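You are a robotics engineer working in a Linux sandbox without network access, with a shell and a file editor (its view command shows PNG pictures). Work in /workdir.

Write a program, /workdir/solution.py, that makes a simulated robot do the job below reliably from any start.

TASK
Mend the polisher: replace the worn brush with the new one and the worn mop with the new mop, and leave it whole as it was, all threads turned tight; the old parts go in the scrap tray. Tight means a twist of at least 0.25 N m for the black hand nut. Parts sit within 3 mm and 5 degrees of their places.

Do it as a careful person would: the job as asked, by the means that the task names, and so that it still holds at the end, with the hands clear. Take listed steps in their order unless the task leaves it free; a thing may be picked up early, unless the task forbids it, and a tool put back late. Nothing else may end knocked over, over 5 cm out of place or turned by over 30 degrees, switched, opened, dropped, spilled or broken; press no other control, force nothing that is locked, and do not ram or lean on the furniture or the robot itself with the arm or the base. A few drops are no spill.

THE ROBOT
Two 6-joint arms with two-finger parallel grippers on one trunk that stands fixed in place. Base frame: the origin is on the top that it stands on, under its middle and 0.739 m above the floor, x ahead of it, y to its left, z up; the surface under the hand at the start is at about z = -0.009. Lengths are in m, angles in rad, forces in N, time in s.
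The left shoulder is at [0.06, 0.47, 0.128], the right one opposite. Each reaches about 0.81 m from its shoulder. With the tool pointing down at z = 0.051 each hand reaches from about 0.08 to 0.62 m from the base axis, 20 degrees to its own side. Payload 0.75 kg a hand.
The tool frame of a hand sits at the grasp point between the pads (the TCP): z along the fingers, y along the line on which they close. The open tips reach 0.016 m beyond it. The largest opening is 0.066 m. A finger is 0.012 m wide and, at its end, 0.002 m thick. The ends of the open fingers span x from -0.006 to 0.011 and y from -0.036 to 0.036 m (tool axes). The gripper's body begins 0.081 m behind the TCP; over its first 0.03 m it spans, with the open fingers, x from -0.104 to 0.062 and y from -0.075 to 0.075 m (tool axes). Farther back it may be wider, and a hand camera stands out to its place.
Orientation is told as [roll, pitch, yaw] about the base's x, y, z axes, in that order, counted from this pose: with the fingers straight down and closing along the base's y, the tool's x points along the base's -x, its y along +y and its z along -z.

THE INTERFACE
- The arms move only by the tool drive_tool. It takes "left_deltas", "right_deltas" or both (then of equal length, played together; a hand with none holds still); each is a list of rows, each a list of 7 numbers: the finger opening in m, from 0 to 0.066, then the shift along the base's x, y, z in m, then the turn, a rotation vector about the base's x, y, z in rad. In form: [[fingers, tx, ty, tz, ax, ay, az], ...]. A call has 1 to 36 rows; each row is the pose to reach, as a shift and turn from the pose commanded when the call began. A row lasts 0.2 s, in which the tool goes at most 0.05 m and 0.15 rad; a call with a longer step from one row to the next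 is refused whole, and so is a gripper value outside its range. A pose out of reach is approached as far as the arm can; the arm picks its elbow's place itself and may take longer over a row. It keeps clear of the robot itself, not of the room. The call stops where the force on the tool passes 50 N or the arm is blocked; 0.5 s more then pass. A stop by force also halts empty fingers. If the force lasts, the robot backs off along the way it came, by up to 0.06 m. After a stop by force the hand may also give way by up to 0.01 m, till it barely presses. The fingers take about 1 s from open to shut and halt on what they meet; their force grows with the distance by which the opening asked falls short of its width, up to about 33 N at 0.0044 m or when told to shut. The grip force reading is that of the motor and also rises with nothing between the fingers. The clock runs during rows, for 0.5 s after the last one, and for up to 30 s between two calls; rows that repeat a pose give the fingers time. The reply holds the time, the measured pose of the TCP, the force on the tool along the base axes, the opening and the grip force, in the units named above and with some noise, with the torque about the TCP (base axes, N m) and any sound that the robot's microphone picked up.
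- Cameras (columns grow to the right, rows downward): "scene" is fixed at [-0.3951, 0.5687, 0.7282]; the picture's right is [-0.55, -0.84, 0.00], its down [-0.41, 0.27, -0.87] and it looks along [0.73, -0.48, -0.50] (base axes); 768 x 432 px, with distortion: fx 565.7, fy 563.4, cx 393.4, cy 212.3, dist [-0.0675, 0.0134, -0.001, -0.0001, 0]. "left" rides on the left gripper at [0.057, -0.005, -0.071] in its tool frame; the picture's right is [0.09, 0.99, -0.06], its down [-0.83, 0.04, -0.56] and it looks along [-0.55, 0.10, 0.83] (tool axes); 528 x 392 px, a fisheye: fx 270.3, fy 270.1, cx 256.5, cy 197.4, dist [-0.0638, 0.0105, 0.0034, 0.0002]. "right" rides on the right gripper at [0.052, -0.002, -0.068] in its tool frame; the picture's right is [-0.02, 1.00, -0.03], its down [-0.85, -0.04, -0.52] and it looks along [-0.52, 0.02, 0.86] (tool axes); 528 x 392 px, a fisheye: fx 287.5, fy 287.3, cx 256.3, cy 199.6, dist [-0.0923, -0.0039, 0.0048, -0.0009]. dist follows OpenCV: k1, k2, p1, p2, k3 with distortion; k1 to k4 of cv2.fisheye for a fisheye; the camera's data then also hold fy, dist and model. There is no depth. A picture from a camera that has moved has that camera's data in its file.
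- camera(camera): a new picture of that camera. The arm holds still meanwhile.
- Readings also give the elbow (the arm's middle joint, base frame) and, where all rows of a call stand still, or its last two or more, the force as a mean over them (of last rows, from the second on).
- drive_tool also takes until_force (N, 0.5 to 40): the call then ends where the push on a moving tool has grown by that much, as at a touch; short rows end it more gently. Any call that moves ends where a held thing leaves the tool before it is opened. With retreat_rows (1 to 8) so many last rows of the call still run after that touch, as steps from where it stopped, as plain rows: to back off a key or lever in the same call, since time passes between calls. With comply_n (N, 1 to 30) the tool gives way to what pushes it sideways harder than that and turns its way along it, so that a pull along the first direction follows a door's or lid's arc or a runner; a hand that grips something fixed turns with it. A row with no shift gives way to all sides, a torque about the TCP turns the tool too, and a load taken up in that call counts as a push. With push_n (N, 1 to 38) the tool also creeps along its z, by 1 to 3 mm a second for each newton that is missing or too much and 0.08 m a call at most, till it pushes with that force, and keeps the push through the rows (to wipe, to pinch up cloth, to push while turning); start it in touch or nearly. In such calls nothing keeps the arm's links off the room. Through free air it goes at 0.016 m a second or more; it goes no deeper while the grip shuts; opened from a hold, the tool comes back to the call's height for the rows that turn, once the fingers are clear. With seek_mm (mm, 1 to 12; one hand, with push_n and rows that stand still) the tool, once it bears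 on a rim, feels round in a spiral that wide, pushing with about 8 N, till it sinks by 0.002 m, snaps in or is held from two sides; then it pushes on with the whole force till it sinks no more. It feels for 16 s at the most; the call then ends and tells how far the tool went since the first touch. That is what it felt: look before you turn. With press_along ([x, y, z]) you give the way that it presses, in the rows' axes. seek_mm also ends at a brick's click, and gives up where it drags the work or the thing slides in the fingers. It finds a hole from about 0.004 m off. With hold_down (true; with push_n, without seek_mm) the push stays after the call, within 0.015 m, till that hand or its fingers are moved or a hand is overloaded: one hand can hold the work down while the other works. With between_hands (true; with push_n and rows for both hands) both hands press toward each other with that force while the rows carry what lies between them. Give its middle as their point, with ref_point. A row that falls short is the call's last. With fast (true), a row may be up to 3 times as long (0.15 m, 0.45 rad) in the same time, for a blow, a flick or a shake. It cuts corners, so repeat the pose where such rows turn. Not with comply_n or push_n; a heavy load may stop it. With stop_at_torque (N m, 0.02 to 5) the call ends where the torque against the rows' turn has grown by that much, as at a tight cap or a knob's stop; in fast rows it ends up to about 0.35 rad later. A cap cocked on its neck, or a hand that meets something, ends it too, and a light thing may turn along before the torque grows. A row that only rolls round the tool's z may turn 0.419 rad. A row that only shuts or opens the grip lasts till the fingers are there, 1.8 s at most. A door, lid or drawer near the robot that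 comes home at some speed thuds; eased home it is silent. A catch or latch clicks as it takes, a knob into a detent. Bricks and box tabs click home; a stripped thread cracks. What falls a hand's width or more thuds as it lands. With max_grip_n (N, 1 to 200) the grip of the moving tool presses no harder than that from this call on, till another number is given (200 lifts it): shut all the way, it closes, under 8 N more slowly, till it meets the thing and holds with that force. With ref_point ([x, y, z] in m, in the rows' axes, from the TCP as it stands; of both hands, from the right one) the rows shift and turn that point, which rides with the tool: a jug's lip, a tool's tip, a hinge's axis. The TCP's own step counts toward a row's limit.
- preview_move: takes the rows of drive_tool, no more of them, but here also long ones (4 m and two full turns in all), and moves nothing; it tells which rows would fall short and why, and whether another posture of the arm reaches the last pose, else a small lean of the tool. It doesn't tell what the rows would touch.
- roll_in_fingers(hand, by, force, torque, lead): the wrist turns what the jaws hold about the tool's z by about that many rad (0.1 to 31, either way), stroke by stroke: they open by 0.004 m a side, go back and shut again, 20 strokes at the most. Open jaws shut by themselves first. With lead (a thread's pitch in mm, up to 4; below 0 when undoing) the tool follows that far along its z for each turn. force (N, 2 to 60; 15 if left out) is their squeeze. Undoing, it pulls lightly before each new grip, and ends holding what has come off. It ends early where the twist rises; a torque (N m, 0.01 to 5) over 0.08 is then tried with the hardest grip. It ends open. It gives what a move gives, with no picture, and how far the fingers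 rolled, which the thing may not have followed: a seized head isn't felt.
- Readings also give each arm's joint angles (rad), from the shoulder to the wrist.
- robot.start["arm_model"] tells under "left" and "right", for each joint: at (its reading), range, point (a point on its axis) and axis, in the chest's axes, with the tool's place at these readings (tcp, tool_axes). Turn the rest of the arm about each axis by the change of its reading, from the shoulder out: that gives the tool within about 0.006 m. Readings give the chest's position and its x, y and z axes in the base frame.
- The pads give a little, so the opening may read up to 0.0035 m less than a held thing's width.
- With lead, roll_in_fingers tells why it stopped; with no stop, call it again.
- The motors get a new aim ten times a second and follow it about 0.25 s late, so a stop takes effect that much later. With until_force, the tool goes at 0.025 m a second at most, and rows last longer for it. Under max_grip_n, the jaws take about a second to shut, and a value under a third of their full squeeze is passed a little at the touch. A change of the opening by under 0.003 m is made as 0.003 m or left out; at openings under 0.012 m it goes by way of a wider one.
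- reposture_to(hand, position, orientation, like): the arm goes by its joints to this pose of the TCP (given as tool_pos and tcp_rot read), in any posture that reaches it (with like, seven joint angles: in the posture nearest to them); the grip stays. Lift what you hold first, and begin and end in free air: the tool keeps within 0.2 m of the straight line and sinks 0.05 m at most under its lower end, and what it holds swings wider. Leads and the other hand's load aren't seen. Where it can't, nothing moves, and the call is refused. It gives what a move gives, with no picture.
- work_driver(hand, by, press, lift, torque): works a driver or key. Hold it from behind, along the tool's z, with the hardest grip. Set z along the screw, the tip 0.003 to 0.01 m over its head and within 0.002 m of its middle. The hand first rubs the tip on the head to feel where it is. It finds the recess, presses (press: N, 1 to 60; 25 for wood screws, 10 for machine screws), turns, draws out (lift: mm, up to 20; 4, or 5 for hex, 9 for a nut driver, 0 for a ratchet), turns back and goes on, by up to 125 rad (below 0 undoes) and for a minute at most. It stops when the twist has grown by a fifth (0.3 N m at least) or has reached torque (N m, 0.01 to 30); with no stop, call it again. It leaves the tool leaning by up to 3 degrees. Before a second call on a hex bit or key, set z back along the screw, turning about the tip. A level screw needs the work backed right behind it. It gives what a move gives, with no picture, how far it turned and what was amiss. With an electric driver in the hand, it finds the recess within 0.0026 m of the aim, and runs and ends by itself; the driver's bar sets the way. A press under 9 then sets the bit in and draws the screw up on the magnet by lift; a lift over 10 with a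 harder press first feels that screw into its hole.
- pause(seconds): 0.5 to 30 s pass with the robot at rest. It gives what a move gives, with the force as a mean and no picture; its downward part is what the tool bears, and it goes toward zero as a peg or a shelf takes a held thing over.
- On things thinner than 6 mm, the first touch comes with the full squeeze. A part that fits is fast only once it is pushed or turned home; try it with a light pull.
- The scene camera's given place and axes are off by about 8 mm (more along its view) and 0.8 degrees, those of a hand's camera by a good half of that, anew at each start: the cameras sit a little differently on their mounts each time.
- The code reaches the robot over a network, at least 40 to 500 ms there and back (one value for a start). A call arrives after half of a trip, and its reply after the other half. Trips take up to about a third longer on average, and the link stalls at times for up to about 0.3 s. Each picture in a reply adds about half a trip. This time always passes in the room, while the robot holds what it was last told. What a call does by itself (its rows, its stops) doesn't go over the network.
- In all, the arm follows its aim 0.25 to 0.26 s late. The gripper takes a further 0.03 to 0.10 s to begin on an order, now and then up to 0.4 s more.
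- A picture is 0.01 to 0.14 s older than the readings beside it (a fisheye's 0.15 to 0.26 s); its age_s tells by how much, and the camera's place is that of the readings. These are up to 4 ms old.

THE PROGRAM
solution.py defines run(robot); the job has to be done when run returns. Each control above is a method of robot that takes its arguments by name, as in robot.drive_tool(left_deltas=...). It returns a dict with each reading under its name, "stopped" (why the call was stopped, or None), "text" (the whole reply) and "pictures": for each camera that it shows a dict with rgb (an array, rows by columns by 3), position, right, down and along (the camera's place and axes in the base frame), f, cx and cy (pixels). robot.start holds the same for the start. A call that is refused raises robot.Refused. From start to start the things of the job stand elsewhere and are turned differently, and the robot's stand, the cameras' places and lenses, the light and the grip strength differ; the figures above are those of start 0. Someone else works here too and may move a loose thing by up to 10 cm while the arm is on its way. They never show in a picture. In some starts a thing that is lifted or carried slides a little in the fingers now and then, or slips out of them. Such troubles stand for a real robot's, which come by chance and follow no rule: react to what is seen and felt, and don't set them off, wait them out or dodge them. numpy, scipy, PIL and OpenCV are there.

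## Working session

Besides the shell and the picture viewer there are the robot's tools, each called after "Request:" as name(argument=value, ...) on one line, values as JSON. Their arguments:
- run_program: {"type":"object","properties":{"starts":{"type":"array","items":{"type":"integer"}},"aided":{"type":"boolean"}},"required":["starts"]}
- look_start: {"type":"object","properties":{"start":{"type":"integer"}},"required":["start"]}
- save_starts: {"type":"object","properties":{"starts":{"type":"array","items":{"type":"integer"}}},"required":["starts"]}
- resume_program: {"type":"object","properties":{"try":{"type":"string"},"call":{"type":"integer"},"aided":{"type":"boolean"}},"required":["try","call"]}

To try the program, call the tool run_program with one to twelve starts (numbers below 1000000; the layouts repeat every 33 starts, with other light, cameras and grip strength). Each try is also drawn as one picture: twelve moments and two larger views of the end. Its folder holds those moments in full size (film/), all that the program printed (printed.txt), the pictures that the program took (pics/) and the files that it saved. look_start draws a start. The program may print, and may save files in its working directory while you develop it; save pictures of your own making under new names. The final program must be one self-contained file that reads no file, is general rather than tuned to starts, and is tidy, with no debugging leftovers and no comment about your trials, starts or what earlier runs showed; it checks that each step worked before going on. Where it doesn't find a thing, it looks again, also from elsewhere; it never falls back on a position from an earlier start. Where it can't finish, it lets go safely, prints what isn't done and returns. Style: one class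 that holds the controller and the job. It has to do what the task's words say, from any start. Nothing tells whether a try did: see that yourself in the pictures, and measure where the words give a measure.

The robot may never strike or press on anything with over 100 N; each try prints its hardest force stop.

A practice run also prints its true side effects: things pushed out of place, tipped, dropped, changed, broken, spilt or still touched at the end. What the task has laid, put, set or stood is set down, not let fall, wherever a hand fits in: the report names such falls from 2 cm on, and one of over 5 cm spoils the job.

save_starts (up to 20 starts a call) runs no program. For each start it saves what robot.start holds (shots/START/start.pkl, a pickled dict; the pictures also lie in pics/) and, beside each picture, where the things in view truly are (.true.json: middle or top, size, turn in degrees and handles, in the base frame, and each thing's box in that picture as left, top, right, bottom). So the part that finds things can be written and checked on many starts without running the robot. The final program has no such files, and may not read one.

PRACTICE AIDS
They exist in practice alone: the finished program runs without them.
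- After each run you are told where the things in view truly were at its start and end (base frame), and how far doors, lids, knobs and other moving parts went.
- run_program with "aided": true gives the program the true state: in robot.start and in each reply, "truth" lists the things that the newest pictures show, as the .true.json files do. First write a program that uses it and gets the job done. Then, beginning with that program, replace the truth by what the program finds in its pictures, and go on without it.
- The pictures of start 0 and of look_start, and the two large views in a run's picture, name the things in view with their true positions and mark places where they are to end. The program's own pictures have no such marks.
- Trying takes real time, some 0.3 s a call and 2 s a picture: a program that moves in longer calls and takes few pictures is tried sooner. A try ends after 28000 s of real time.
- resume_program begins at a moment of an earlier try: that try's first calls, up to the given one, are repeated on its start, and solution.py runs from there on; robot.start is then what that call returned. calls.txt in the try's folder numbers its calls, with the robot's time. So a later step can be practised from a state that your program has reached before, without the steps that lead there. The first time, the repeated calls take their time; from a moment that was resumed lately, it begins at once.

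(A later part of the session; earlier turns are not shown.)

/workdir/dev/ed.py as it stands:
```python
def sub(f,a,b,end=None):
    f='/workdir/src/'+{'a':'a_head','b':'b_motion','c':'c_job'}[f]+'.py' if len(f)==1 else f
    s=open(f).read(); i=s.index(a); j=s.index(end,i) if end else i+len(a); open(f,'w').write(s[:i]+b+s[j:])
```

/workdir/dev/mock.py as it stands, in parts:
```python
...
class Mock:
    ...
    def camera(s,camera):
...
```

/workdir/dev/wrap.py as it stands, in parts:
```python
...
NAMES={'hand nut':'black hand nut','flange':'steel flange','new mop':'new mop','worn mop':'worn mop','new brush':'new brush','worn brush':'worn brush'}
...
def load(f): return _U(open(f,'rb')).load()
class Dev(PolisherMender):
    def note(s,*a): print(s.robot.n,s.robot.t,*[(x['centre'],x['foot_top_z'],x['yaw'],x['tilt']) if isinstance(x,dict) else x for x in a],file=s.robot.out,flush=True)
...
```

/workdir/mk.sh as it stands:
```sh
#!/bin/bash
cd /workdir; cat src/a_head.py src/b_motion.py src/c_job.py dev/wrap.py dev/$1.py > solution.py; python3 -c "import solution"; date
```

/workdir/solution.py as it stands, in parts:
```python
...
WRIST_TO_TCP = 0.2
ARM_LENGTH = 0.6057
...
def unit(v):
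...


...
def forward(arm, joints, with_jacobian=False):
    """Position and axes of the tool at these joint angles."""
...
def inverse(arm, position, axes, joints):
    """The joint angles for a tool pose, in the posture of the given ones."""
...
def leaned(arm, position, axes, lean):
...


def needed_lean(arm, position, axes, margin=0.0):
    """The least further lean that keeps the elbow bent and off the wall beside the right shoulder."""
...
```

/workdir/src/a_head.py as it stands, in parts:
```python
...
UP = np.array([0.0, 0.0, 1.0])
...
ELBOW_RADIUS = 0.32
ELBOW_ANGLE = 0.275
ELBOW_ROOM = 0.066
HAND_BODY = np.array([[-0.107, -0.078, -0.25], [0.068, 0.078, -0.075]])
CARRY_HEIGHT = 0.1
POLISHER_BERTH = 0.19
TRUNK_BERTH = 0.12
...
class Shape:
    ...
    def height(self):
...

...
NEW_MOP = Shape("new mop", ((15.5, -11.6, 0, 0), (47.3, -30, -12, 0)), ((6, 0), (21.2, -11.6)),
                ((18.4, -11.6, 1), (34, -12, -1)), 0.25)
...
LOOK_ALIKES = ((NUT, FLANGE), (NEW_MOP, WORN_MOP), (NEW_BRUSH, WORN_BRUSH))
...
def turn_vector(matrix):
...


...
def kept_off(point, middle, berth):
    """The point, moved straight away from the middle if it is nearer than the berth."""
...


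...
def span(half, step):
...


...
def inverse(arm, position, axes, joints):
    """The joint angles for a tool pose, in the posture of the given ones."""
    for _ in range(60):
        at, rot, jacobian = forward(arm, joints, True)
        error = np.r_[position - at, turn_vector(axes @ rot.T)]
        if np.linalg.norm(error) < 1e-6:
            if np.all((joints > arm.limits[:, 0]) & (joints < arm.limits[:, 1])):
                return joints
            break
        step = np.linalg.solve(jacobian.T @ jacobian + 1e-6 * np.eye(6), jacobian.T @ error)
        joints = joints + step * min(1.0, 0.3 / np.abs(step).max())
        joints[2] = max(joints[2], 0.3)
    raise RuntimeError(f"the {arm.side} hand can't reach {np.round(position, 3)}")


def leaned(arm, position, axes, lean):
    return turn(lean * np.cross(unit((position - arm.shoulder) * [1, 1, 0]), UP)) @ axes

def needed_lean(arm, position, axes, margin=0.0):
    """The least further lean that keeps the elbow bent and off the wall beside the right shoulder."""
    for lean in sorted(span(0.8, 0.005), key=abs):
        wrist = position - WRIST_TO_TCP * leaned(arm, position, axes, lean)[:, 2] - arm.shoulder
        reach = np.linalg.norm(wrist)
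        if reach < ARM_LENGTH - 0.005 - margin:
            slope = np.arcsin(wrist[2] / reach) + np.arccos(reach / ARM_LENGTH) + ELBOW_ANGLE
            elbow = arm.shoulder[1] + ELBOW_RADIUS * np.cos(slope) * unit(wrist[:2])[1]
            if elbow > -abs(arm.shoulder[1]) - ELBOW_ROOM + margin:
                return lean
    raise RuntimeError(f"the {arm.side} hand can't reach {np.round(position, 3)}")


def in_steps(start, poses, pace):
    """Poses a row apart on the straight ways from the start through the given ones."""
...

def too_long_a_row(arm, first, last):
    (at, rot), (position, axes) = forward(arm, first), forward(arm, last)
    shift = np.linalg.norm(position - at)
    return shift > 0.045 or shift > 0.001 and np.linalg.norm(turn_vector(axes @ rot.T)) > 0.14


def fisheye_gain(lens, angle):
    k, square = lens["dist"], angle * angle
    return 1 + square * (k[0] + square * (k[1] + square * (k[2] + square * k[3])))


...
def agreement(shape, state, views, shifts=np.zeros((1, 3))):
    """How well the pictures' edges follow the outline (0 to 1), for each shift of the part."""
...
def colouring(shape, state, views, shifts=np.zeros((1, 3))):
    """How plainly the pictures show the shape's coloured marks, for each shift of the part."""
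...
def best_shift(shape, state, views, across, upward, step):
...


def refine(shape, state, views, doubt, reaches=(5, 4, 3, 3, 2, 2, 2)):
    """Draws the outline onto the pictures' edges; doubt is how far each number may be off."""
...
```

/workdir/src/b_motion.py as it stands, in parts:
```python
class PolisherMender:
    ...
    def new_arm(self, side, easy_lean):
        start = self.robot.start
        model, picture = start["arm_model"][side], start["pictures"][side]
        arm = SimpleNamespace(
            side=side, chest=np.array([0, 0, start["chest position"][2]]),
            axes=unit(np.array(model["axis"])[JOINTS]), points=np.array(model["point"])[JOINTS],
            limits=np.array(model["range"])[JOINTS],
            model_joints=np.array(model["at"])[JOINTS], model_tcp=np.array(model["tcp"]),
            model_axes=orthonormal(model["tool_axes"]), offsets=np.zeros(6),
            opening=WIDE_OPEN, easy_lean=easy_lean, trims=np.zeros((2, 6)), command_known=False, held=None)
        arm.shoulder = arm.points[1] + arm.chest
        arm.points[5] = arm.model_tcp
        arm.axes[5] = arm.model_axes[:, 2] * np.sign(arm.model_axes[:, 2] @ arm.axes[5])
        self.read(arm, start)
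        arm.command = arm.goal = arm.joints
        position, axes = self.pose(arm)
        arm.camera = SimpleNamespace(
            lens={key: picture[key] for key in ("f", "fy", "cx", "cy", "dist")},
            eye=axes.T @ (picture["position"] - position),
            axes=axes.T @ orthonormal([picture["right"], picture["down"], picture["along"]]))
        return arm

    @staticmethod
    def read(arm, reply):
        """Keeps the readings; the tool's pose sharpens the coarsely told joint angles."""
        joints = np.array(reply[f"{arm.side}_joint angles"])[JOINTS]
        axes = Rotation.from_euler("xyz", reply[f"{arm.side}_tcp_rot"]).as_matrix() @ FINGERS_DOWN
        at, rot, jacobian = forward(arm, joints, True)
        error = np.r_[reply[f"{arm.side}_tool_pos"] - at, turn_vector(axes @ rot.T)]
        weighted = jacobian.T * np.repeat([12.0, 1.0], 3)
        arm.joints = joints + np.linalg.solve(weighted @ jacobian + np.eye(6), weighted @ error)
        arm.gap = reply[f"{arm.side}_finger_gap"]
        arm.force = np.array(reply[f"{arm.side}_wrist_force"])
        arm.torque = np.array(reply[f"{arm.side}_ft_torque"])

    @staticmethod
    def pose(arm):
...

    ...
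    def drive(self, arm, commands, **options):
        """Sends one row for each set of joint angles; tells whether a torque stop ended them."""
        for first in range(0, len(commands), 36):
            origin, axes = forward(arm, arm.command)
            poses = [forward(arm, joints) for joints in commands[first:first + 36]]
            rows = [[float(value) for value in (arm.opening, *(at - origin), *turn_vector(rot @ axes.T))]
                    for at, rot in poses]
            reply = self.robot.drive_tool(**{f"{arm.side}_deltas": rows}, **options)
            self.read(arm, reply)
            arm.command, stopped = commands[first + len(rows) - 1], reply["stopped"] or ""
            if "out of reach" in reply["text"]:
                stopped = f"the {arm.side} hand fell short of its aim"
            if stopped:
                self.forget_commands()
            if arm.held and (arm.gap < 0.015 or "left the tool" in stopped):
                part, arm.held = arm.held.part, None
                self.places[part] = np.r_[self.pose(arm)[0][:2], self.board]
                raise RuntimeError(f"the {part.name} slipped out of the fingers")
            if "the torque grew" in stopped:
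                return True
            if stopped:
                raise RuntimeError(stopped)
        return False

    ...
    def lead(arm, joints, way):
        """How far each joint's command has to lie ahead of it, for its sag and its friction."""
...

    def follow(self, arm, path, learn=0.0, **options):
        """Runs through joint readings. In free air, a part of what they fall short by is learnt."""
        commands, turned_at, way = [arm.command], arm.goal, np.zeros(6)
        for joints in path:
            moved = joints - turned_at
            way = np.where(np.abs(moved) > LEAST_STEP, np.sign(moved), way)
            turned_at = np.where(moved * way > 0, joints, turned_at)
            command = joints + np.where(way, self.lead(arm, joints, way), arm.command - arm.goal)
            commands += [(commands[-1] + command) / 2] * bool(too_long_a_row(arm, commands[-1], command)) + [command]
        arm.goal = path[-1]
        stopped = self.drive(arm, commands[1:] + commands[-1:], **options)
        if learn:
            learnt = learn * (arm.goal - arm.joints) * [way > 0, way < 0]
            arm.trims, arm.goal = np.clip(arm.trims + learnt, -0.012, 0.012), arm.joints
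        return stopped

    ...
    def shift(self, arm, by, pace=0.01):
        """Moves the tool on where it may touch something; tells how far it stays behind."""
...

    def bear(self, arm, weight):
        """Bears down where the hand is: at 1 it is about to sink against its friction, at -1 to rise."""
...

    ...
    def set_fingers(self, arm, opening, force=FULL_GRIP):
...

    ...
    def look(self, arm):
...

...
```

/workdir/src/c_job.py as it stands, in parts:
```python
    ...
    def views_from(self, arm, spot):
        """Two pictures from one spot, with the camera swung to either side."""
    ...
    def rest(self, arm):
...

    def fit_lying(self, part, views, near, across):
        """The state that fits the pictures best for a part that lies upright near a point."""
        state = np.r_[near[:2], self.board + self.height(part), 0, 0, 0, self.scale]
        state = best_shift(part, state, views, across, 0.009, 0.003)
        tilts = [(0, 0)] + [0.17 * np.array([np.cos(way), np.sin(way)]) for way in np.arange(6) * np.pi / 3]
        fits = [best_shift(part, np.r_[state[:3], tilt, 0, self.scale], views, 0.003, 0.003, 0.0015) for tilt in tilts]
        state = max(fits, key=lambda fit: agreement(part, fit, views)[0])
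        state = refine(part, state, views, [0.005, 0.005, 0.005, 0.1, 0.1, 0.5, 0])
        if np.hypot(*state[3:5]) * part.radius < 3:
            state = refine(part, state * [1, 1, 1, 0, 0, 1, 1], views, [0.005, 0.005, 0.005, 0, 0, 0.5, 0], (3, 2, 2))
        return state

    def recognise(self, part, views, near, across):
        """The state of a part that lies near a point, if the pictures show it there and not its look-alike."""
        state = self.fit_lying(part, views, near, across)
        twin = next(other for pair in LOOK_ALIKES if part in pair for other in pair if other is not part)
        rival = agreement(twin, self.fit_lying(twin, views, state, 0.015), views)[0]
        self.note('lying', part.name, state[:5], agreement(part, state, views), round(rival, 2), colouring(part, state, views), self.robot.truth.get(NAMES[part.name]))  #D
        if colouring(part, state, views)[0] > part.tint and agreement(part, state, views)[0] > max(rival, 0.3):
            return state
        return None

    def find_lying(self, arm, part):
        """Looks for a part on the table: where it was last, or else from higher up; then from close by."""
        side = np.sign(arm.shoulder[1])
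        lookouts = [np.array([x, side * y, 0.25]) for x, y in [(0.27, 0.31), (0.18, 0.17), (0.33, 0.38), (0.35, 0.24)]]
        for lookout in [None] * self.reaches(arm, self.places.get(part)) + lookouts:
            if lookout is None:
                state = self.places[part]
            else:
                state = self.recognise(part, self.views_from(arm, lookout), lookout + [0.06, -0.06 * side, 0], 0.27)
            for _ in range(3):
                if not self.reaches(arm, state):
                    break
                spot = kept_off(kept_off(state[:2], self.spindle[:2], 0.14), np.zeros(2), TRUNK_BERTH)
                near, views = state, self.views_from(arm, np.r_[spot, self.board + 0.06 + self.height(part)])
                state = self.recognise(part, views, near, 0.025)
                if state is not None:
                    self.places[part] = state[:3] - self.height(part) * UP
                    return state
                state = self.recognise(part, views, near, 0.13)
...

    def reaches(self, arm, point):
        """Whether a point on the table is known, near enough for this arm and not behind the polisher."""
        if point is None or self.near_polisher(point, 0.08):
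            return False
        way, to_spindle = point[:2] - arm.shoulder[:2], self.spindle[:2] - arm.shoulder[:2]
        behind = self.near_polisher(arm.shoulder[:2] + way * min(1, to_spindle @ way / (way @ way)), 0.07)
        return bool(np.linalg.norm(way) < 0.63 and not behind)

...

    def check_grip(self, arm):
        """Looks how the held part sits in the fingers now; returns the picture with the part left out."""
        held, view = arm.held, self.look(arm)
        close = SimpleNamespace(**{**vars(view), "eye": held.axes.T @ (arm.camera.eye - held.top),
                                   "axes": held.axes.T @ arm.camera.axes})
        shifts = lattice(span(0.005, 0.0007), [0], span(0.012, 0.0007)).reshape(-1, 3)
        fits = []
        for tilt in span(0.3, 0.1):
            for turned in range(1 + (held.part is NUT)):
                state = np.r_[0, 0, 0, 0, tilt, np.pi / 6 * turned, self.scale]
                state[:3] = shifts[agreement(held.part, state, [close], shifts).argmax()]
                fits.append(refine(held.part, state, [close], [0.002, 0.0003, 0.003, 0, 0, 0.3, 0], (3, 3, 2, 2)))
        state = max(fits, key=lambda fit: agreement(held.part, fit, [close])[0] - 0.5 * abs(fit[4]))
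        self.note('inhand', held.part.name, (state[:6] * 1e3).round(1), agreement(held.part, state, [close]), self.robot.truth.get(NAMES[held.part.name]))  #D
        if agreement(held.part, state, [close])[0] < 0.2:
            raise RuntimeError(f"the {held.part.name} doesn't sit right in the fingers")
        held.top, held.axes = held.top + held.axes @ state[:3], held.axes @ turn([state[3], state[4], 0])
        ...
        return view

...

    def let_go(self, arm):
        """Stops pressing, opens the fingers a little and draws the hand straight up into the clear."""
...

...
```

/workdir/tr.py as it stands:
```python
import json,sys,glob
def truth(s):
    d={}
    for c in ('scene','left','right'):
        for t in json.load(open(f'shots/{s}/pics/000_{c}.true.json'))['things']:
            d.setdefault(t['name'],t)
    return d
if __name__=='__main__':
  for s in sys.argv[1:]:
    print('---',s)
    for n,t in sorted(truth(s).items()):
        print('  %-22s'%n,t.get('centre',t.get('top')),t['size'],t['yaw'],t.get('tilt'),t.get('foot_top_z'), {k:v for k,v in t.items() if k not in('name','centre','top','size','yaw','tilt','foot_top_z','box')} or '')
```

```bash
cd /workdir && python - <<'E'
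import sys; sys.path.insert(0,'dev')
from ed import sub
sub('c','    def fit_lying(','''    def fit_lying(self, part, views, near, across):
        """The state of a part that lies upright near a point and how well it fits, if the pictures show it."""
        state = np.r_[near[:2], self.board + self.height(part), 0, 0, 0, self.scale]
        state = best_shift(part, state, views, across, 0.009, 0.003)
        tilts = [(0, 0)] + [0.17 * np.array([np.cos(way), np.sin(way)]) for way in np.arange(6) * np.pi / 3]
        fits = [best_shift(part, np.r_[state[:3], tilt, 0, self.scale], views, 0.003, 0.003, 0.0015) for tilt in tilts]
        state = max(fits, key=lambda fit: agreement(part, fit, views)[0])
        state = refine(part, state, views, [0.005, 0.005, 0.005, 0.1, 0.1, 0.5, 0])
        if np.hypot(*state[3:5]) * part.radius < 3:
            state = refine(part, state * [1, 1, 1, 0, 0, 1, 1], views, [0.005, 0.005, 0.005, 0, 0, 0.5, 0], (3, 2, 2))
        score = agreement(part, state, views)[0]
        self.note('lying' if across > .02 else 'twin', part.name, state[:5], round(score, 2), colouring(part, state, views), self.robot.truth.get(NAMES[part.name]))  #D
        return (state, score) if score > 0.3 and colouring(part, state, views)[0] > part.tint else (None, 0.0)

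    def close_in(self, arm, part, near):
        """Looks for a part from close by, at a point and round about; its look-alike doesn't count."""
        twin = next(other for pair in LOOK_ALIKES if part in pair for other in pair if other is not part)
        for _ in range(3):
            if not self.reaches(arm, near):
                break
            spot = kept_off(kept_off(near[:2], self.spindle[:2], 0.14), np.zeros(2), TRUNK_BERTH)
            views = self.views_from(arm, np.r_[spot, self.board + 0.06 + self.height(part)])
            state, score = self.fit_lying(part, views, near, 0.025)
            if score and score > self.fit_lying(twin, views, state, 0.015)[1]:
                self.places[part] = state[:3] - self.height(part) * UP
                return state
            before, (near, score) = near, self.fit_lying(part, views, near, 0.13)
            if score and np.linalg.norm(near[:2] - before[:2]) < 0.01:
                break
        return None

    def find_lying(self, arm, part):
        """Looks for a part on the table: where it was last, or else from higher up."""
        side, state = np.sign(arm.shoulder[1]), self.close_in(arm, part, self.places.get(part))
        for x, y in [(0.27, 0.31), (0.18, 0.17), (0.33, 0.38), (0.35, 0.24)]:
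            if state is None:
                views = self.views_from(arm, np.array([x, side * y, 0.25]))
                near = self.fit_lying(part, views, np.array([x + 0.06, side * (y - 0.06)]), 0.27)[0]
                state = self.close_in(arm, part, near)
        return state

''','    def reaches(')
sub('c','''        close = SimpleNamespace(**{**vars(view), "eye": held.axes.T @ (arm.camera.eye - held.top),
                                   "axes": held.axes.T @ arm.camera.axes})
''','''        close = self.in_hand_view(arm, held, view)
''')
sub('c','    def check_grip(','''    @staticmethod
    def in_hand_view(arm, held, view):
        """The picture with its camera placed in the frame of a held part."""
        return SimpleNamespace(**{**vars(view), "eye": held.axes.T @ (arm.camera.eye - held.top),
                                  "axes": held.axes.T @ arm.camera.axes})

    def check_grip(''')
sub('c','    def let_go(','''    def shake_off(self, arm, held):
        """Raises the open hand a little and wiggles it while the part that it held still clings to a finger."""
        level, arm.goal = self.pose(arm)[0][2], arm.joints
        self.shift(arm, 0.012 * UP)
        for _ in range(6):
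            views = [self.in_hand_view(arm, held, self.look(arm))]
            fits = [best_shift(held.part, np.r_[0, 0, -0.008, tilt, 0, 0, self.scale], views, 0.01, 0.011, 0.0016)
                    for tilt in span(0.16, 0.08)]
            state = max(fits, key=lambda fit: agreement(held.part, fit, views)[0])
            self.note('released', held.part.name, (state[:4] * 1e3).round(1), 'risen', round(1e3 * (self.pose(arm)[0][2] - level), 1), agreement(held.part, state, views), self.robot.truth.get(NAMES[held.part.name]))  #D
            if state[2] < (level - self.pose(arm)[0][2]) / 2 or abs(state[1]) < 0.003:
                break
            self.follow(arm, arm.goal + np.outer([0.14, 0, -0.14, 0] * 3, np.eye(6)[5]))

    def let_go(self, arm):
        """Stops pressing, opens the fingers a little and draws the hand straight up into the clear."""
        held = arm.held
        self.bear(arm, -0.5)
        self.set_fingers(arm, max(arm.gap, 0.025) + 0.014)
        if held:
            self.shake_off(arm, held)
''','        position, axes = self.pose(arm)\n        clear =')
E
cat > dev/x10.py <<'E'
RESUME=('027_start30',420)
def experiment(m):
    L=load('/workdir/runs/027_start30/log.pkl'); a=m.left
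    mv=[x for x in L['moves'] if x[0]==416][0]; a.goal,a.command=mv[5],mv[7]; m.read(a,m.robot.start); a.opening=0
    a.held=[v for v in L['views'] if v['n']==411][0]['held']; a.held.top=a.held.top+a.held.axes@[.0007,0,-.0007]
    m.let_go(a); m.rest(a)
    m.places[NEW_MOP]=np.array([.25,-.2,0]); print(m.find_lying(m.right,NEW_MOP))
    print(open('notes.txt').read())
E
./mk.sh x10
```

```text
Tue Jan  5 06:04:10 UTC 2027
```

Request:
resume_program(try="027_start30", call=416, aided=true)

```text
start 30: the program ran to its end; ended at 701 s after 40 calls; force stops 0; side effects: none; picture: runs/030_start30/film.png
truly, at the start (base frame, m): black disc brush middle [0.332, -0.008, 0.094], turned -89.0 degrees; new brush middle [0.291, 0.187, 0.017], turned -123.0 degrees; new mop middle [0.242, 0.44, 0.007], turned 11.0 degrees; steel flange middle [0.332, -0.008, 0.176], turned -89.0 degrees; black hand nut middle [0.332, -0.008, 0.191], turned -80.0 degrees; worn brush middle [0.332, -0.008, 0.126], turned -89.0 degrees; worn mop middle [0.332, -0.008, 0.156], turned -89.0 degrees; scrap top [0.333, -0.302, 0.006], turned 97.0 degrees; scrap tray middle [0.333, -0.302, 0.017], turned 97.0 degrees; shoe polisher middle [0.332, -0.008, 0.098], turned -89.0 degrees; polisher leaflet middle [0.569, 0.299, 0.125], turned -89.0 degrees; polisher work board middle [0.322, -0.008, -0.003], turned -89.0 degrees
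truly, at the end (base frame, m): black disc brush middle [0.332, -0.008, 0.094], turned -89.0 degrees; new brush middle [0.332, -0.007, 0.126], turned -176.0 degrees; new mop middle [0.129, 0.044, 0.007], turned -63.0 degrees; steel flange middle [0.109, -0.104, -0.002], turned -70.0 degrees; black hand nut middle [0.112, -0.182, 0.001], turned 5.0 degrees; worn brush middle [0.282, -0.301, 0.022], turned -100.0 degrees; worn mop middle [0.387, -0.29, 0.02], turned -120.0 degrees; scrap top [0.334, -0.302, 0.006], turned 97.0 degrees; shoe polisher middle [0.332, -0.008, 0.098], turned -89.0 degrees; polisher work board middle [0.322, -0.008, -0.003], turned -89.0 degrees; polisher leaflet middle [0.569, 0.299, 0.125], turned -89.0 degrees; scrap tray middle [0.334, -0.302, 0.017], turned 97.0 degrees
[ 0.1308  0.0441  0.0197 -0.      0.      0.3414  0.9478]
424 633.2 released new mop [ 0.   6.4  0.  80. ] risen 9.9 [0.8067] ([0.128, 0.047, 0.018], [0.002, 0.034], -59.0, 2)
426 637.0 released new mop [ 0.   6.4  0.  80. ] risen 12.6 [0.8167] ([0.128, 0.047, 0.021], [0.005, 0.036], -60.0, 2)
428 640.9 released new mop [  1.6   6.4 -16.    0. ] risen 13.6 [0.7869] ([0.129, 0.044, 0.007], [-0.007, 0.021], -63.0, 0)
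436 655.7 lying new mop [ 0.2696 -0.223   0.014  -0.1363  0.0012] 0.11 [-0.0153] ([0.129, 0.044, 0.007], [-0.007, 0.021], -63.0, 0)
436 655.7 lying new mop [ 0.2286 -0.2593  0.0318 -0.1067  0.1127] 0.2 [0.7627] ([0.129, 0.044, 0.007], [-0.007, 0.021], -63.0, 0)
442 664.7 lying new mop [ 0.3962 -0.2889  0.0153  0.1177 -0.0463] 0.7 [0.7143] ([0.129, 0.044, 0.007], [-0.007, 0.021], -63.0, 0)
448 677.8 lying new mop [ 0.3882 -0.2906  0.0324  0.      0.    ] 0.65 [0.6753] ([0.129, 0.044, 0.007], [-0.007, 0.021], -63.0, 0)
448 677.8 twin worn mop [ 0.3883 -0.2905  0.0321 -0.      0.    ] 0.81 [0.678] ([0.387, -0.29, 0.02], [0.006, 0.034], -120.0, 0)
448 677.8 lying new mop [ 0.3882 -0.2906  0.0324  0.      0.    ] 0.65 [0.6753] ([0.129, 0.044, 0.007], [-0.007, 0.021], -63.0, 0)
454 687.7 lying new mop [0.1303 0.0475 0.0161 0.     0.    ] 0.82 [0.5465] ([0.129, 0.044, 0.007], [-0.007, 0.021], -63.0, 0)
460 701.3 lying new mop [ 0.1308  0.0441  0.0197 -0.      0.    ] 0.86 [0.6759] ([0.129, 0.044, 0.007], [-0.007, 0.021], -63.0, 0)
460 701.3 twin worn mop [ 0.1308  0.044   0.0206 -0.      0.    ] 0.67 [0.6747] ([0.387, -0.29, 0.02], [0.006, 0.034], -120.0, 0)
```

```bash
cd /workdir && python - <<'E'
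import sys; sys.path.insert(0,'dev')
from ed import sub
sub('c','''        for _ in range(6):
            views = [self.in_hand_view''','''        for _ in range(12):
            views = [self.in_hand_view''')
E
./mk.sh x7; EV="{'move flange':(0.02,0.07),'drop left new brush':1}" timeout 300 python dev/mock.py 3; grep released /tmp/mock/notes.txt | cut -c1-100
```

```text
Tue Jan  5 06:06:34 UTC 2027
FALL hand nut 0.011580838672170635
Trouble: step.
Trouble: the right hand can't reach [ 0.375 -0.116  0.223].
Trouble: the right hand can't reach [ 0.375 -0.116  0.223].
Trouble: the right hand can't reach [ 0.375 -0.116  0.223].
Trouble: the right hand can't reach [ 0.375 -0.116  0.223].
Trouble: the right hand can't reach [ 0.375 -0.116  0.223].
Trouble: the right hand can't reach [ 0.375 -0.116  0.223].
Trouble: the right hand can't reach [ 0.375 -0.116  0.223].
Trouble: the right hand can't reach [ 0.375 -0.116  0.223].
Not done: take the hand nut off; take the flange off; put the worn mop in the tray; put the worn brush in the tray; put the new brush on; put the new mop on; put the flange on; screw the hand nut on tight.
3 t 348 pics 40 elbow -0.490 on: ['worn brush', 'worn mop', 'hand nut'] rise -4.1 cpu 7
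```

```bash
cd /workdir && grep -v '^    ' /tmp/mock/notes.txt | cut -c1-170 | sed -n 1,60p
```

```text
24 28.7 stack [ 0.374  -0.118   0.2021  0.9694] [(5, 0.52, 0.87)] rise -4.627015967640395
46 55.7 CHECKPOINT survey [] 06:06:38
52 63.3 spot [ 0.114  -0.186  -0.0031] 0.027000000700354576 False
58 70.7 stack [ 0.374  -0.118   0.2012  0.9694] [(4, 0.44, 0.0), (5, 0.75, 0.91)] rise -0.019555510758398675
63 76.3 stack [ 0.374  -0.118   0.2021  0.9694] [(5, 0.61, 0.91)] rise -0.10343966498818169
67 82.0 stroke -0.45 twist 0.00 q6 -0.22 rise -0.1 pol 0 p [ 0.374  -0.118   0.2062] F [0 0 0] T [0 0 0] gap 0.03209200968523003 [ 0.374 -0.118  0.206] 0 0 0
72 92.2 stroke -5.80 twist 0.00 q6 -2.90 rise -0.1 pol 0 p [ 0.374  -0.118   0.2075] F [0 0 0] T [0 0 0] gap 0.03209200968523003 [ 0.374 -0.118  0.208] 0 0 0
75 95.6 stack [ 0.374  -0.118   0.2021  0.9694] [(5, 0.6, 0.91)] rise 1.4673744671005267
78 103.8 stroke -5.80 twist 0.00 q6 -2.90 rise 1.5 pol 0 p [ 0.3743 -0.1176  0.2088] F [0 0 0] T [0 0 0] gap 0.03209200968523003 [ 0.374 -0.118  0.209] 0 0 0
81 107.2 stack [ 0.374  -0.118   0.2021  0.9694] [(5, 0.6, 0.91)] rise 2.8639988956321405
85 116.5 stroke -5.80 twist 0.00 q6 -2.90 rise 2.9 pol 0 p [ 0.3745 -0.1174  0.2097] F [0 0 0] T [0 0 0] gap 0.03209200968523003 [ 0.374 -0.118  0.211] 0 0 0
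88 119.9 stack [ 0.374  -0.118   0.2021  0.9694] [(5, 0.56, 0.9)] rise 4.260100927851505
92 127.0 stroke -3.10 twist 0.00 q6 -1.55 rise 4.3 pol 0 p [ 0.374  -0.1181  0.2132] F [0 0 0] T [0 0 0] gap 0.03209200968523003 [ 0.374 -0.118  0.211] 0 0 0
95 129.6 stack [ 0.374  -0.118   0.2021  0.9694] [(5, 0.58, 0.91)] rise 5.117843369212107
98 135.4 stroke -2.40 twist 0.00 q6 -1.20 rise 5.1 pol 0 p [ 0.374  -0.1181  0.2137] F [0 0 0] T [0 0 0] gap 0.03209200968523003 [ 0.374 -0.118  0.212] 0 0 0
101 138.0 stack [ 0.374  -0.118   0.2021  0.9694] [(5, 0.59, 0.91)] rise 5.668235912924805
104 143.8 stroke -2.40 twist 0.00 q6 -1.20 rise 5.7 pol 0 p [ 0.374  -0.118   0.2142] F [0 0 0] T [0 0 0] gap 0.03209200968523003 [ 0.374 -0.118  0.213] 0 0 0
107 146.4 stack [ 0.374  -0.118   0.2021  0.9694] [(5, 0.57, 0.91)] rise 6.275138774598906
114 157.3 stroke -2.40 twist 0.00 q6 -1.20 rise 6.3 pol 0 p [ 0.3742 -0.1177  0.2147] F [0 0 0] T [0 0 0] gap 0.03209200968523003 [ 0.374 -0.118  0.213] 0 0 0
117 159.9 stack [ 0.374  -0.118   0.2021  0.9694] [(5, 0.57, 0.91)] rise 6.854285757340003
124 170.8 stroke -2.40 twist 0.00 q6 -1.20 rise 6.9 pol 0 p [ 0.3742 -0.1177  0.2152] F [0 0 0] T [0 0 0] gap 0.03209200968523003 [ 0.374 -0.118  0.214] 0 0 0
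127 173.4 stack [ 0.374  -0.118   0.2021  0.9694] [(5, 0.56, 0.9)] rise 7.428279824362708
134 184.3 stroke -2.40 twist 0.00 q6 -1.20 rise 7.4 pol 0 p [ 0.3742 -0.1177  0.2154] F [0 0 0] T [0 0 0] gap 0.03209200968523003 [ 0.375 -0.118  0.214] 0 0 0
137 186.9 stack [ 0.374  -0.118   0.2021  0.9694] [(5, 0.63, 0.89)] rise -4.052630498355624
142 193.9 stroke -0.45 twist 0.00 q6 -0.22 rise -4.1 pol 0 p [ 0.3736 -0.1185  0.2037] F [0 0 0] T [0 0 0] gap 0.03209200968523003 [ 0.373 -0.119  0.202] 0 0 0
147 204.1 stroke -5.80 twist 0.00 q6 -2.90 rise -4.1 pol 0 p [ 0.3736 -0.1185  0.2037] F [0 0 0] T [0 0 0] gap 0.03209200968523003 [ 0.374 -0.118  0.202] 0 0 0
150 207.5 stack [ 0.3739 -0.118   0.2021  0.9694] [(5, 0.62, 0.89)] rise -4.1027721187202095
155 214.3 stroke -0.45 twist 0.00 q6 -0.22 rise -4.1 pol 0 p [ 0.3735 -0.1186  0.2036] F [0 0 0] T [0 0 0] gap 0.03209200968523003 [ 0.373 -0.119  0.202] 0 0 0
160 224.5 stroke -5.80 twist 0.00 q6 -2.90 rise -4.1 pol 0 p [ 0.3735 -0.1186  0.2036] F [0 0 0] T [0 0 0] gap 0.03209200968523003 [ 0.374 -0.118  0.202] 0 0 0
163 227.9 stack [ 0.374  -0.118   0.2021  0.9694] [(5, 0.6, 0.89)] rise -4.151192098789522
168 234.7 stroke -0.45 twist 0.00 q6 -0.22 rise -4.2 pol 0 p [ 0.3738 -0.1182  0.2035] F [0 0 0] T [0 0 0] gap 0.03209200968523003 [ 0.374 -0.119  0.202] 0 0 0
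173 244.9 stroke -5.80 twist 0.00 q6 -2.90 rise -4.2 pol 0 p [ 0.3738 -0.1182  0.2035] F [0 0 0] T [0 0 0] gap 0.03209200968523003 [ 0.374 -0.118  0.202] 0 0 0
176 248.3 stack [ 0.374  -0.118   0.2021  0.9694] [(5, 0.63, 0.89)] rise -4.136214073251097
181 255.1 stroke -0.45 twist 0.00 q6 -0.22 rise -4.1 pol 0 p [ 0.3742 -0.1177  0.2032] F [0 0 0] T [0 0 0] gap 0.03209200968523003 [ 0.374 -0.118  0.202] 0 0 0
186 265.3 stroke -5.80 twist 0.00 q6 -2.90 rise -4.1 pol 0 p [ 0.3742 -0.1177  0.2032] F [0 0 0] T [0 0 0] gap 0.03209200968523003 [ 0.374 -0.118  0.202] 0 0 0
189 268.7 stack [ 0.374  -0.118   0.2021  0.9694] [(5, 0.73, 0.91)] rise -3.9022412506201887
194 275.5 stroke -0.45 twist 0.00 q6 -0.22 rise -3.9 pol 0 p [ 0.3745 -0.1172  0.203 ] F [0 0 0] T [0 0 0] gap 0.03209200968523003 [ 0.374 -0.118  0.202] 0 0 0
199 285.7 stroke -5.80 twist 0.00 q6 -2.90 rise -3.9 pol 0 p [ 0.3745 -0.1172  0.2033] F [0 0 0] T [0 0 0] gap 0.03209200968523003 [ 0.374 -0.118  0.203] 0 0 0
202 289.1 stack [ 0.374  -0.118   0.2021  0.9694] [(5, 0.84, 0.93)] rise -4.071299234218716
207 295.9 stroke -0.45 twist 0.00 q6 0.22 rise -4.1 pol 0 p [ 0.3752 -0.1164  0.203 ] F [0 0 0] T [0 0 0] gap 0.03209200968523003 [ 0.374 -0.119  0.202] 0 0 0
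207 295.9 TROUBLE step
Traceback (most recent call last):
  File "/workdir/solution.py", line 1303, in attempt
  File "/workdir/solution.py", line 1248, in remove
  File "/workdir/solution.py", line 1190, in unscrew_nut
  File "/workdir/solution.py", line 1165, in stroke
  File "/workdir/solution.py", line 590, in bear
  File "/workdir/solution.py", line 511, in drive
  File "/workdir/solution.py", line 1344, in call
  File "/workdir/dev/mock.py", line 38, in drive_tool
Mock.Refused: step
207 295.9 CHECKPOINT trouble 06:06:40
215 306.8 TROUBLE the right hand can't reach [ 0.375 -0.116  0.223]
Traceback (most recent call last):
  File "/workdir/solution.py", line 1298, in attempt
  File "/workdir/solution.py", line 1286, in free_hands
  File "/workdir/solution.py", line 1050, in let_go
  File "/workdir/solution.py", line 579, in line
  File "/workdir/solution.py", line 575, in route
  File "/workdir/solution.py", line 175, in inverse
```

```bash
cd /workdir && python - <<'E'
import sys; sys.path.insert(0,'/workdir')
from solution import *
L=load('/tmp/mock/log.pkl'); a=L['state']['right']
print(a.joints,a.goal,a.command,a.limits.T)
for n,name,kw,rep,st in L['log']:
    if 202<=n<=216 and name!='camera': print(n,st[1:4],np.round(rep['right_joint angles'],3),np.round(kw.get('right_deltas',[0])[-1],3))
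E
```

```text
[ 0.8423  0.7022  0.5796  0.0017  2.1288 -0.225 ] [ 0.8423  0.7022  0.5796  0.0017  2.1288 -0.225 ] [ 0.8423  0.681   0.5603  0.0017  2.1288 -0.225 ] [[-3.0543 -1.8151  0.0349 -3.0543 -1.8326 -3.0543]
 [ 3.0543  1.2217  3.1067  3.0543  2.1991  3.0543]]
203 ['centre', 'face_nut', 'unscrew_nut'] [ 0.842  0.716  0.     0.59   0.002  2.129 -0.   ] [ 0.056  0.001  0.001 -0.     0.004 -0.004 -0.   ]
204 ['follow', 'follow', 'roll'] [0.842 0.716 0.    0.59  0.002 2.129 0.225] [ 0.056 -0.     0.     0.    -0.039 -0.043 -0.217]
205 ['set_fingers', 'stroke', 'unscrew_nut'] [0.842 0.716 0.    0.59  0.002 2.129 0.225] [0. 0. 0. 0. 0. 0. 0.]
206 ['bear', 'stroke', 'unscrew_nut'] [0.842 0.716 0.    0.59  0.002 2.129 0.225] [ 0.    -0.    -0.    -0.023 -0.047  0.042  0.001]
207 ['follow', 'follow', 'roll'] [0.842 0.716 0.    0.59  0.002 2.129 0.225] [ 0.     0.    -0.     0.     0.096  0.107  0.428]
208 ['bear', 'let_go', 'free_hands'] [0.842 0.716 0.    0.59  0.002 2.129 0.225] 0
209 ['set_fingers', 'let_go', 'free_hands'] [0.842 0.716 0.    0.59  0.002 2.129 0.225] 0
210 ['take_command', 'route', 'line'] [0.842 0.716 0.    0.59  0.002 2.129 0.225] 0
211 ['follow', 'follow', 'route'] [0.842 0.716 0.    0.59  0.002 2.129 0.225] 0
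212 ['follow', 'follow', 'route'] [0.842 0.716 0.    0.59  0.002 2.129 0.225] 0
213 ['bear', 'let_go', 'free_hands'] [ 0.842  0.718  0.     0.586  0.002  2.135 -0.225] [ 0.     0.     0.     0.015  0.03  -0.027  0.   ]
214 ['set_fingers', 'let_go', 'free_hands'] [ 0.842  0.718  0.     0.595  0.002  2.129 -0.225] [0.046 0.    0.    0.    0.    0.    0.   ]
215 ['take_command', 'route', 'line'] [ 0.842  0.702  0.     0.58   0.002  2.129 -0.225] 0
216 ['bear', 'let_go', 'free_hands'] [ 0.842  0.702  0.     0.58   0.002  2.129 -0.225] 0
```

```bash
cd /workdir && python - <<'E'
import sys,glob; sys.path.insert(0,'/workdir')
from solution import *
L=load('/tmp/mock/log.pkl'); a=L['state']['right']
p,R=forward(a,a.joints); print(p,R[:,2]); q=a.joints; lim=a.limits.copy(); a.limits=lim*2
for dz in np.arange(0,.05,.006):
    l=needed_lean(a,p+dz*UP,R); RR=leaned(a,p+dz*UP,R,l); q=inverse(a,p+dz*UP,RR,q)
    w=p+dz*UP-WRIST_TO_TCP*RR[:,2]-a.shoulder; r=np.linalg.norm(w)
    print(round(dz,3),l,q,'bend',np.arccos(unit(w)@RR[:,2])-np.arccos(r/ARM_LENGTH)-q[4])
for run in sorted(glob.glob('runs/02[467]_*')):
    L=load(run+'/log.pkl'); Q=[(rep['right_joint angles'][5],n) for n,name,kw,rep,st in L['log'] if 'right_joint angles' in rep]; QL=[rep['left_joint angles'][5] for n,name,kw,rep,st in L['log'] if 'left_joint angles' in rep]
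    print(run[5:],max(Q),max(QL),round(L['state']['right'].offsets[4],3),end=' | ')
E
```

```text
[ 0.3753 -0.1163  0.2117] [-0.1772 -0.1973 -0.9642]
0.0 0.0 [ 0.8423  0.7022  0.5796  0.0017  2.1288 -0.225 ] bend 0.005302530654057502
0.006 0.0 [ 0.8423  0.7191  0.5275  0.0018  2.164  -0.225 ] bend 0.005658494263231617
0.012 0.0 [ 0.8423  0.7414  0.4645  0.0018  2.2046 -0.2249] bend 0.0064284244477654795
0.018 0.025 [ 0.8423  0.7188  0.481   0.0018  2.1858 -0.2249] bend 0.0061646541582409675
0.024 0.045 [ 0.8423  0.7065  0.4791  0.0018  2.18   -0.2249] bend 0.0061777893228947
0.03 0.065 [ 0.8423  0.6949  0.4761  0.0018  2.1747 -0.2249] bend 0.006208359479012326
0.036 0.085 [ 0.8423  0.684   0.4718  0.0018  2.1699 -0.2249] bend 0.006257229469529779
0.042 0.105 [ 0.8423  0.6738  0.4663  0.0018  2.1656 -0.2249] bend 0.0063269740007205755
0.048 0.13 [ 0.8422  0.6542  0.4778  0.0018  2.1487 -0.225 ] bend 0.006137439626823227
024_start10 (2.19, 1) 1.813 0.008 | 024_start12 (1.916, 3) 1.859 -0.014 | 024_start14 (2.026, 1) 1.845 0.012 | 024_start15 (1.913, 3) 1.85 0.011 | 024_start4 (2.164, 1) 1.82 -0.012 | 024_start9 (2.175, 1) 1.827 -0.011 | 026_start15 (1.904, 3) 1.836 0.012 | 026_start16 (2.005, 132) 1.852 -0.017 | 026_start18 (2.056, 1) 1.89 -0.026 | 026_start19 (1.927, 626) 1.834 -0.007 | 026_start20 (1.951, 277) 1.813 0.016 | 026_start27 (2.004, 119) 1.855 -0.009 | 026_start28 (1.946, 311) 1.815 0.018 | 026_start31 (2.004, 483) 1.88 0.003 | 027_start11 (2.175, 1) 1.866 0.016 | 027_start16 (2.016, 128) 1.855 -0.016 | 027_start21 (1.95, 713) 1.885 -0.01 | 027_start23 (1.911, 3) 1.827 0.003 | 027_start24 (1.965, 593) 1.862 0.011 | 027_start25 (2.178, 1) 1.857 -0.018 | 027_start26 (2.14, 152) 1.826 -0.035 | 027_start29 (2.19, 1) 1.857 -0.027 | 027_start30 (1.944, 90) 1.845 -0.017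 | 027_start32 (1.906, 3) 1.812 0.02 | 027_start5 (2.084, 1) 1.833 0.007 | 
```

```bash
cd /workdir && python - <<'E'
import sys; sys.path.insert(0,'dev')
from ed import sub
sub('a','ELBOW_ROOM = 0.066\n','ELBOW_ROOM = 0.066\nMOST_WRIST_BEND = 2.13\n')
sub('a','def needed_lean(','''def needed_lean(arm, position, axes, margin=0.0):
    """The least further lean that keeps the wrist in its range and the elbow bent and off the wall."""
    for lean in sorted(span(0.8, 0.005), key=abs):
        along = leaned(arm, position, axes, lean)[:, 2]
        wrist = position - WRIST_TO_TCP * along - arm.shoulder
        reach = np.linalg.norm(wrist)
        if reach < ARM_LENGTH - 0.005 - margin:
            fold = np.arccos(reach / ARM_LENGTH)
            slope = np.arcsin(wrist[2] / reach) + fold + ELBOW_ANGLE
            elbow = arm.shoulder[1] + ELBOW_RADIUS * np.cos(slope) * unit(wrist[:2])[1]
            bend = np.arccos(wrist @ along / reach) - fold
            if elbow > -abs(arm.shoulder[1]) - ELBOW_ROOM + margin and bend < MOST_WRIST_BEND - 8 * margin:
                return lean
''','    raise RuntimeError(f"the {arm.side} hand can\'t reach {np.round(position, 3)}")\n\n\ndef in_steps')
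sub('a','def too_long_a_row(','''def with_halfway_rows(arm, commands):
    """The commands, with one more halfway wherever a step is too long for a row."""
    rows = []
    for last, command in zip([arm.command] + commands, commands):
        (at, rot), (position, axes) = forward(arm, last), forward(arm, command)
        shift = np.linalg.norm(position - at)
        if shift > 0.045 or shift > 0.001 and np.linalg.norm(turn_vector(axes @ rot.T)) > 0.14:
            rows.append((last + command) / 2)
        rows.append(command)
    return rows


''','def fisheye_gain(')
sub('b','''            command = joints + np.where(way, self.lead(arm, joints, way), arm.command - arm.goal)
''','''            commands.append(joints + np.where(way, self.lead(arm, joints, way), arm.command - arm.goal))
        arm.goal = path[-1]
        stopped = self.drive(arm, commands + commands[-1:], **options)
''','        if learn:')
sub('b','commands, turned_at, way = [arm.command], arm.goal','commands, turned_at, way = [], arm.goal')
sub('b','''        for first in range(0, len(commands), 36):''','''        commands = with_halfway_rows(arm, commands)
        for first in range(0, len(commands), 36):''')
E
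./mk.sh x7; (EV="{'drop left new brush':1,'move new mop':(0.05,-0.05)}" timeout 500 python dev/mock.py 3 26 14 2 27 23 | uniq); grep released /tmp/mock/notes.txt | cut -c1-100
```

```text
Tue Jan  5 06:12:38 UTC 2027
Trouble: the new brush slipped out of the fingers.
The polisher is mended.
3 t 822 pics 124 elbow -0.490 on: ['flange', 'hand nut', 'new brush', 'new mop'] rise 0.0 cpu 30
Trouble: the new brush slipped out of the fingers.
The polisher is mended.
26 t 874 pics 132 elbow -0.491 on: ['flange', 'hand nut', 'new brush', 'new mop'] rise 0.0 cpu 32
Trouble: the new brush slipped out of the fingers.
The polisher is mended.
14 t 813 pics 122 elbow -0.490 on: ['flange', 'hand nut', 'new brush', 'new mop'] rise 0.0 cpu 29
Trouble: the new brush slipped out of the fingers.
The polisher is mended.
2 t 865 pics 131 elbow -0.498 on: ['flange', 'hand nut', 'new brush', 'new mop'] rise 0.0 cpu 29
Trouble: the new brush slipped out of the fingers.
The polisher is mended.
27 t 888 pics 132 elbow -0.490 on: ['flange', 'hand nut', 'new brush', 'new mop'] rise 0.0 cpu 33
Trouble: the new brush slipped out of the fingers.
The polisher is mended.
23 t 957 pics 142 elbow -0.489 on: ['flange', 'hand nut', 'new brush', 'new mop'] rise 0.0 cpu 43
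187 244.6 released hand nut [  0.    0.  -11.2   0. ] risen 11.9 [0.7152] (array([ 0.114, -0.186,  0
223 290.8 released flange [  0.    0.  -11.2   0. ] risen 11.8 [0.4026] (array([ 0.114, -0.116,  0.0
262 340.6 released worn mop [  0.    0.  -11.2   0. ] risen 11.8 [0.9037] (array([ 0.429, -0.25 ,  0
302 390.7 released worn brush [  0.    0.  -12.8   0. ] risen 11.9 [0.8569] (array([ 0.327, -0.272, 
381 492.0 released new brush [  0.    0.  -12.8   0. ] risen 11.9 [0.4234] (array([0.122, 0.024, 0.0
425 551.4 released new brush [  0.    0.  -11.2   0. ] risen 11.1 [0.7445] (array([0.345, 0.011, 0.1
485 624.9 released new mop [  0.    0.  -11.2   0. ] risen 11.9 [0.3727] (array([0.122, 0.026, 0.02 
525 678.9 released new mop [  0.    0.  -11.2   0. ] risen 12.0 [0.7546] (array([0.345, 0.011, 0.173
561 721.7 released flange [-1.6  0.  -9.6  0. ] risen 12.0 [0.7593] (array([0.345, 0.011, 0.184]), 0
593 760.3 released hand nut [  0.    0.  -12.8   0. ] risen 12.0 [0.8465] (array([0.345, 0.011, 0.21
```

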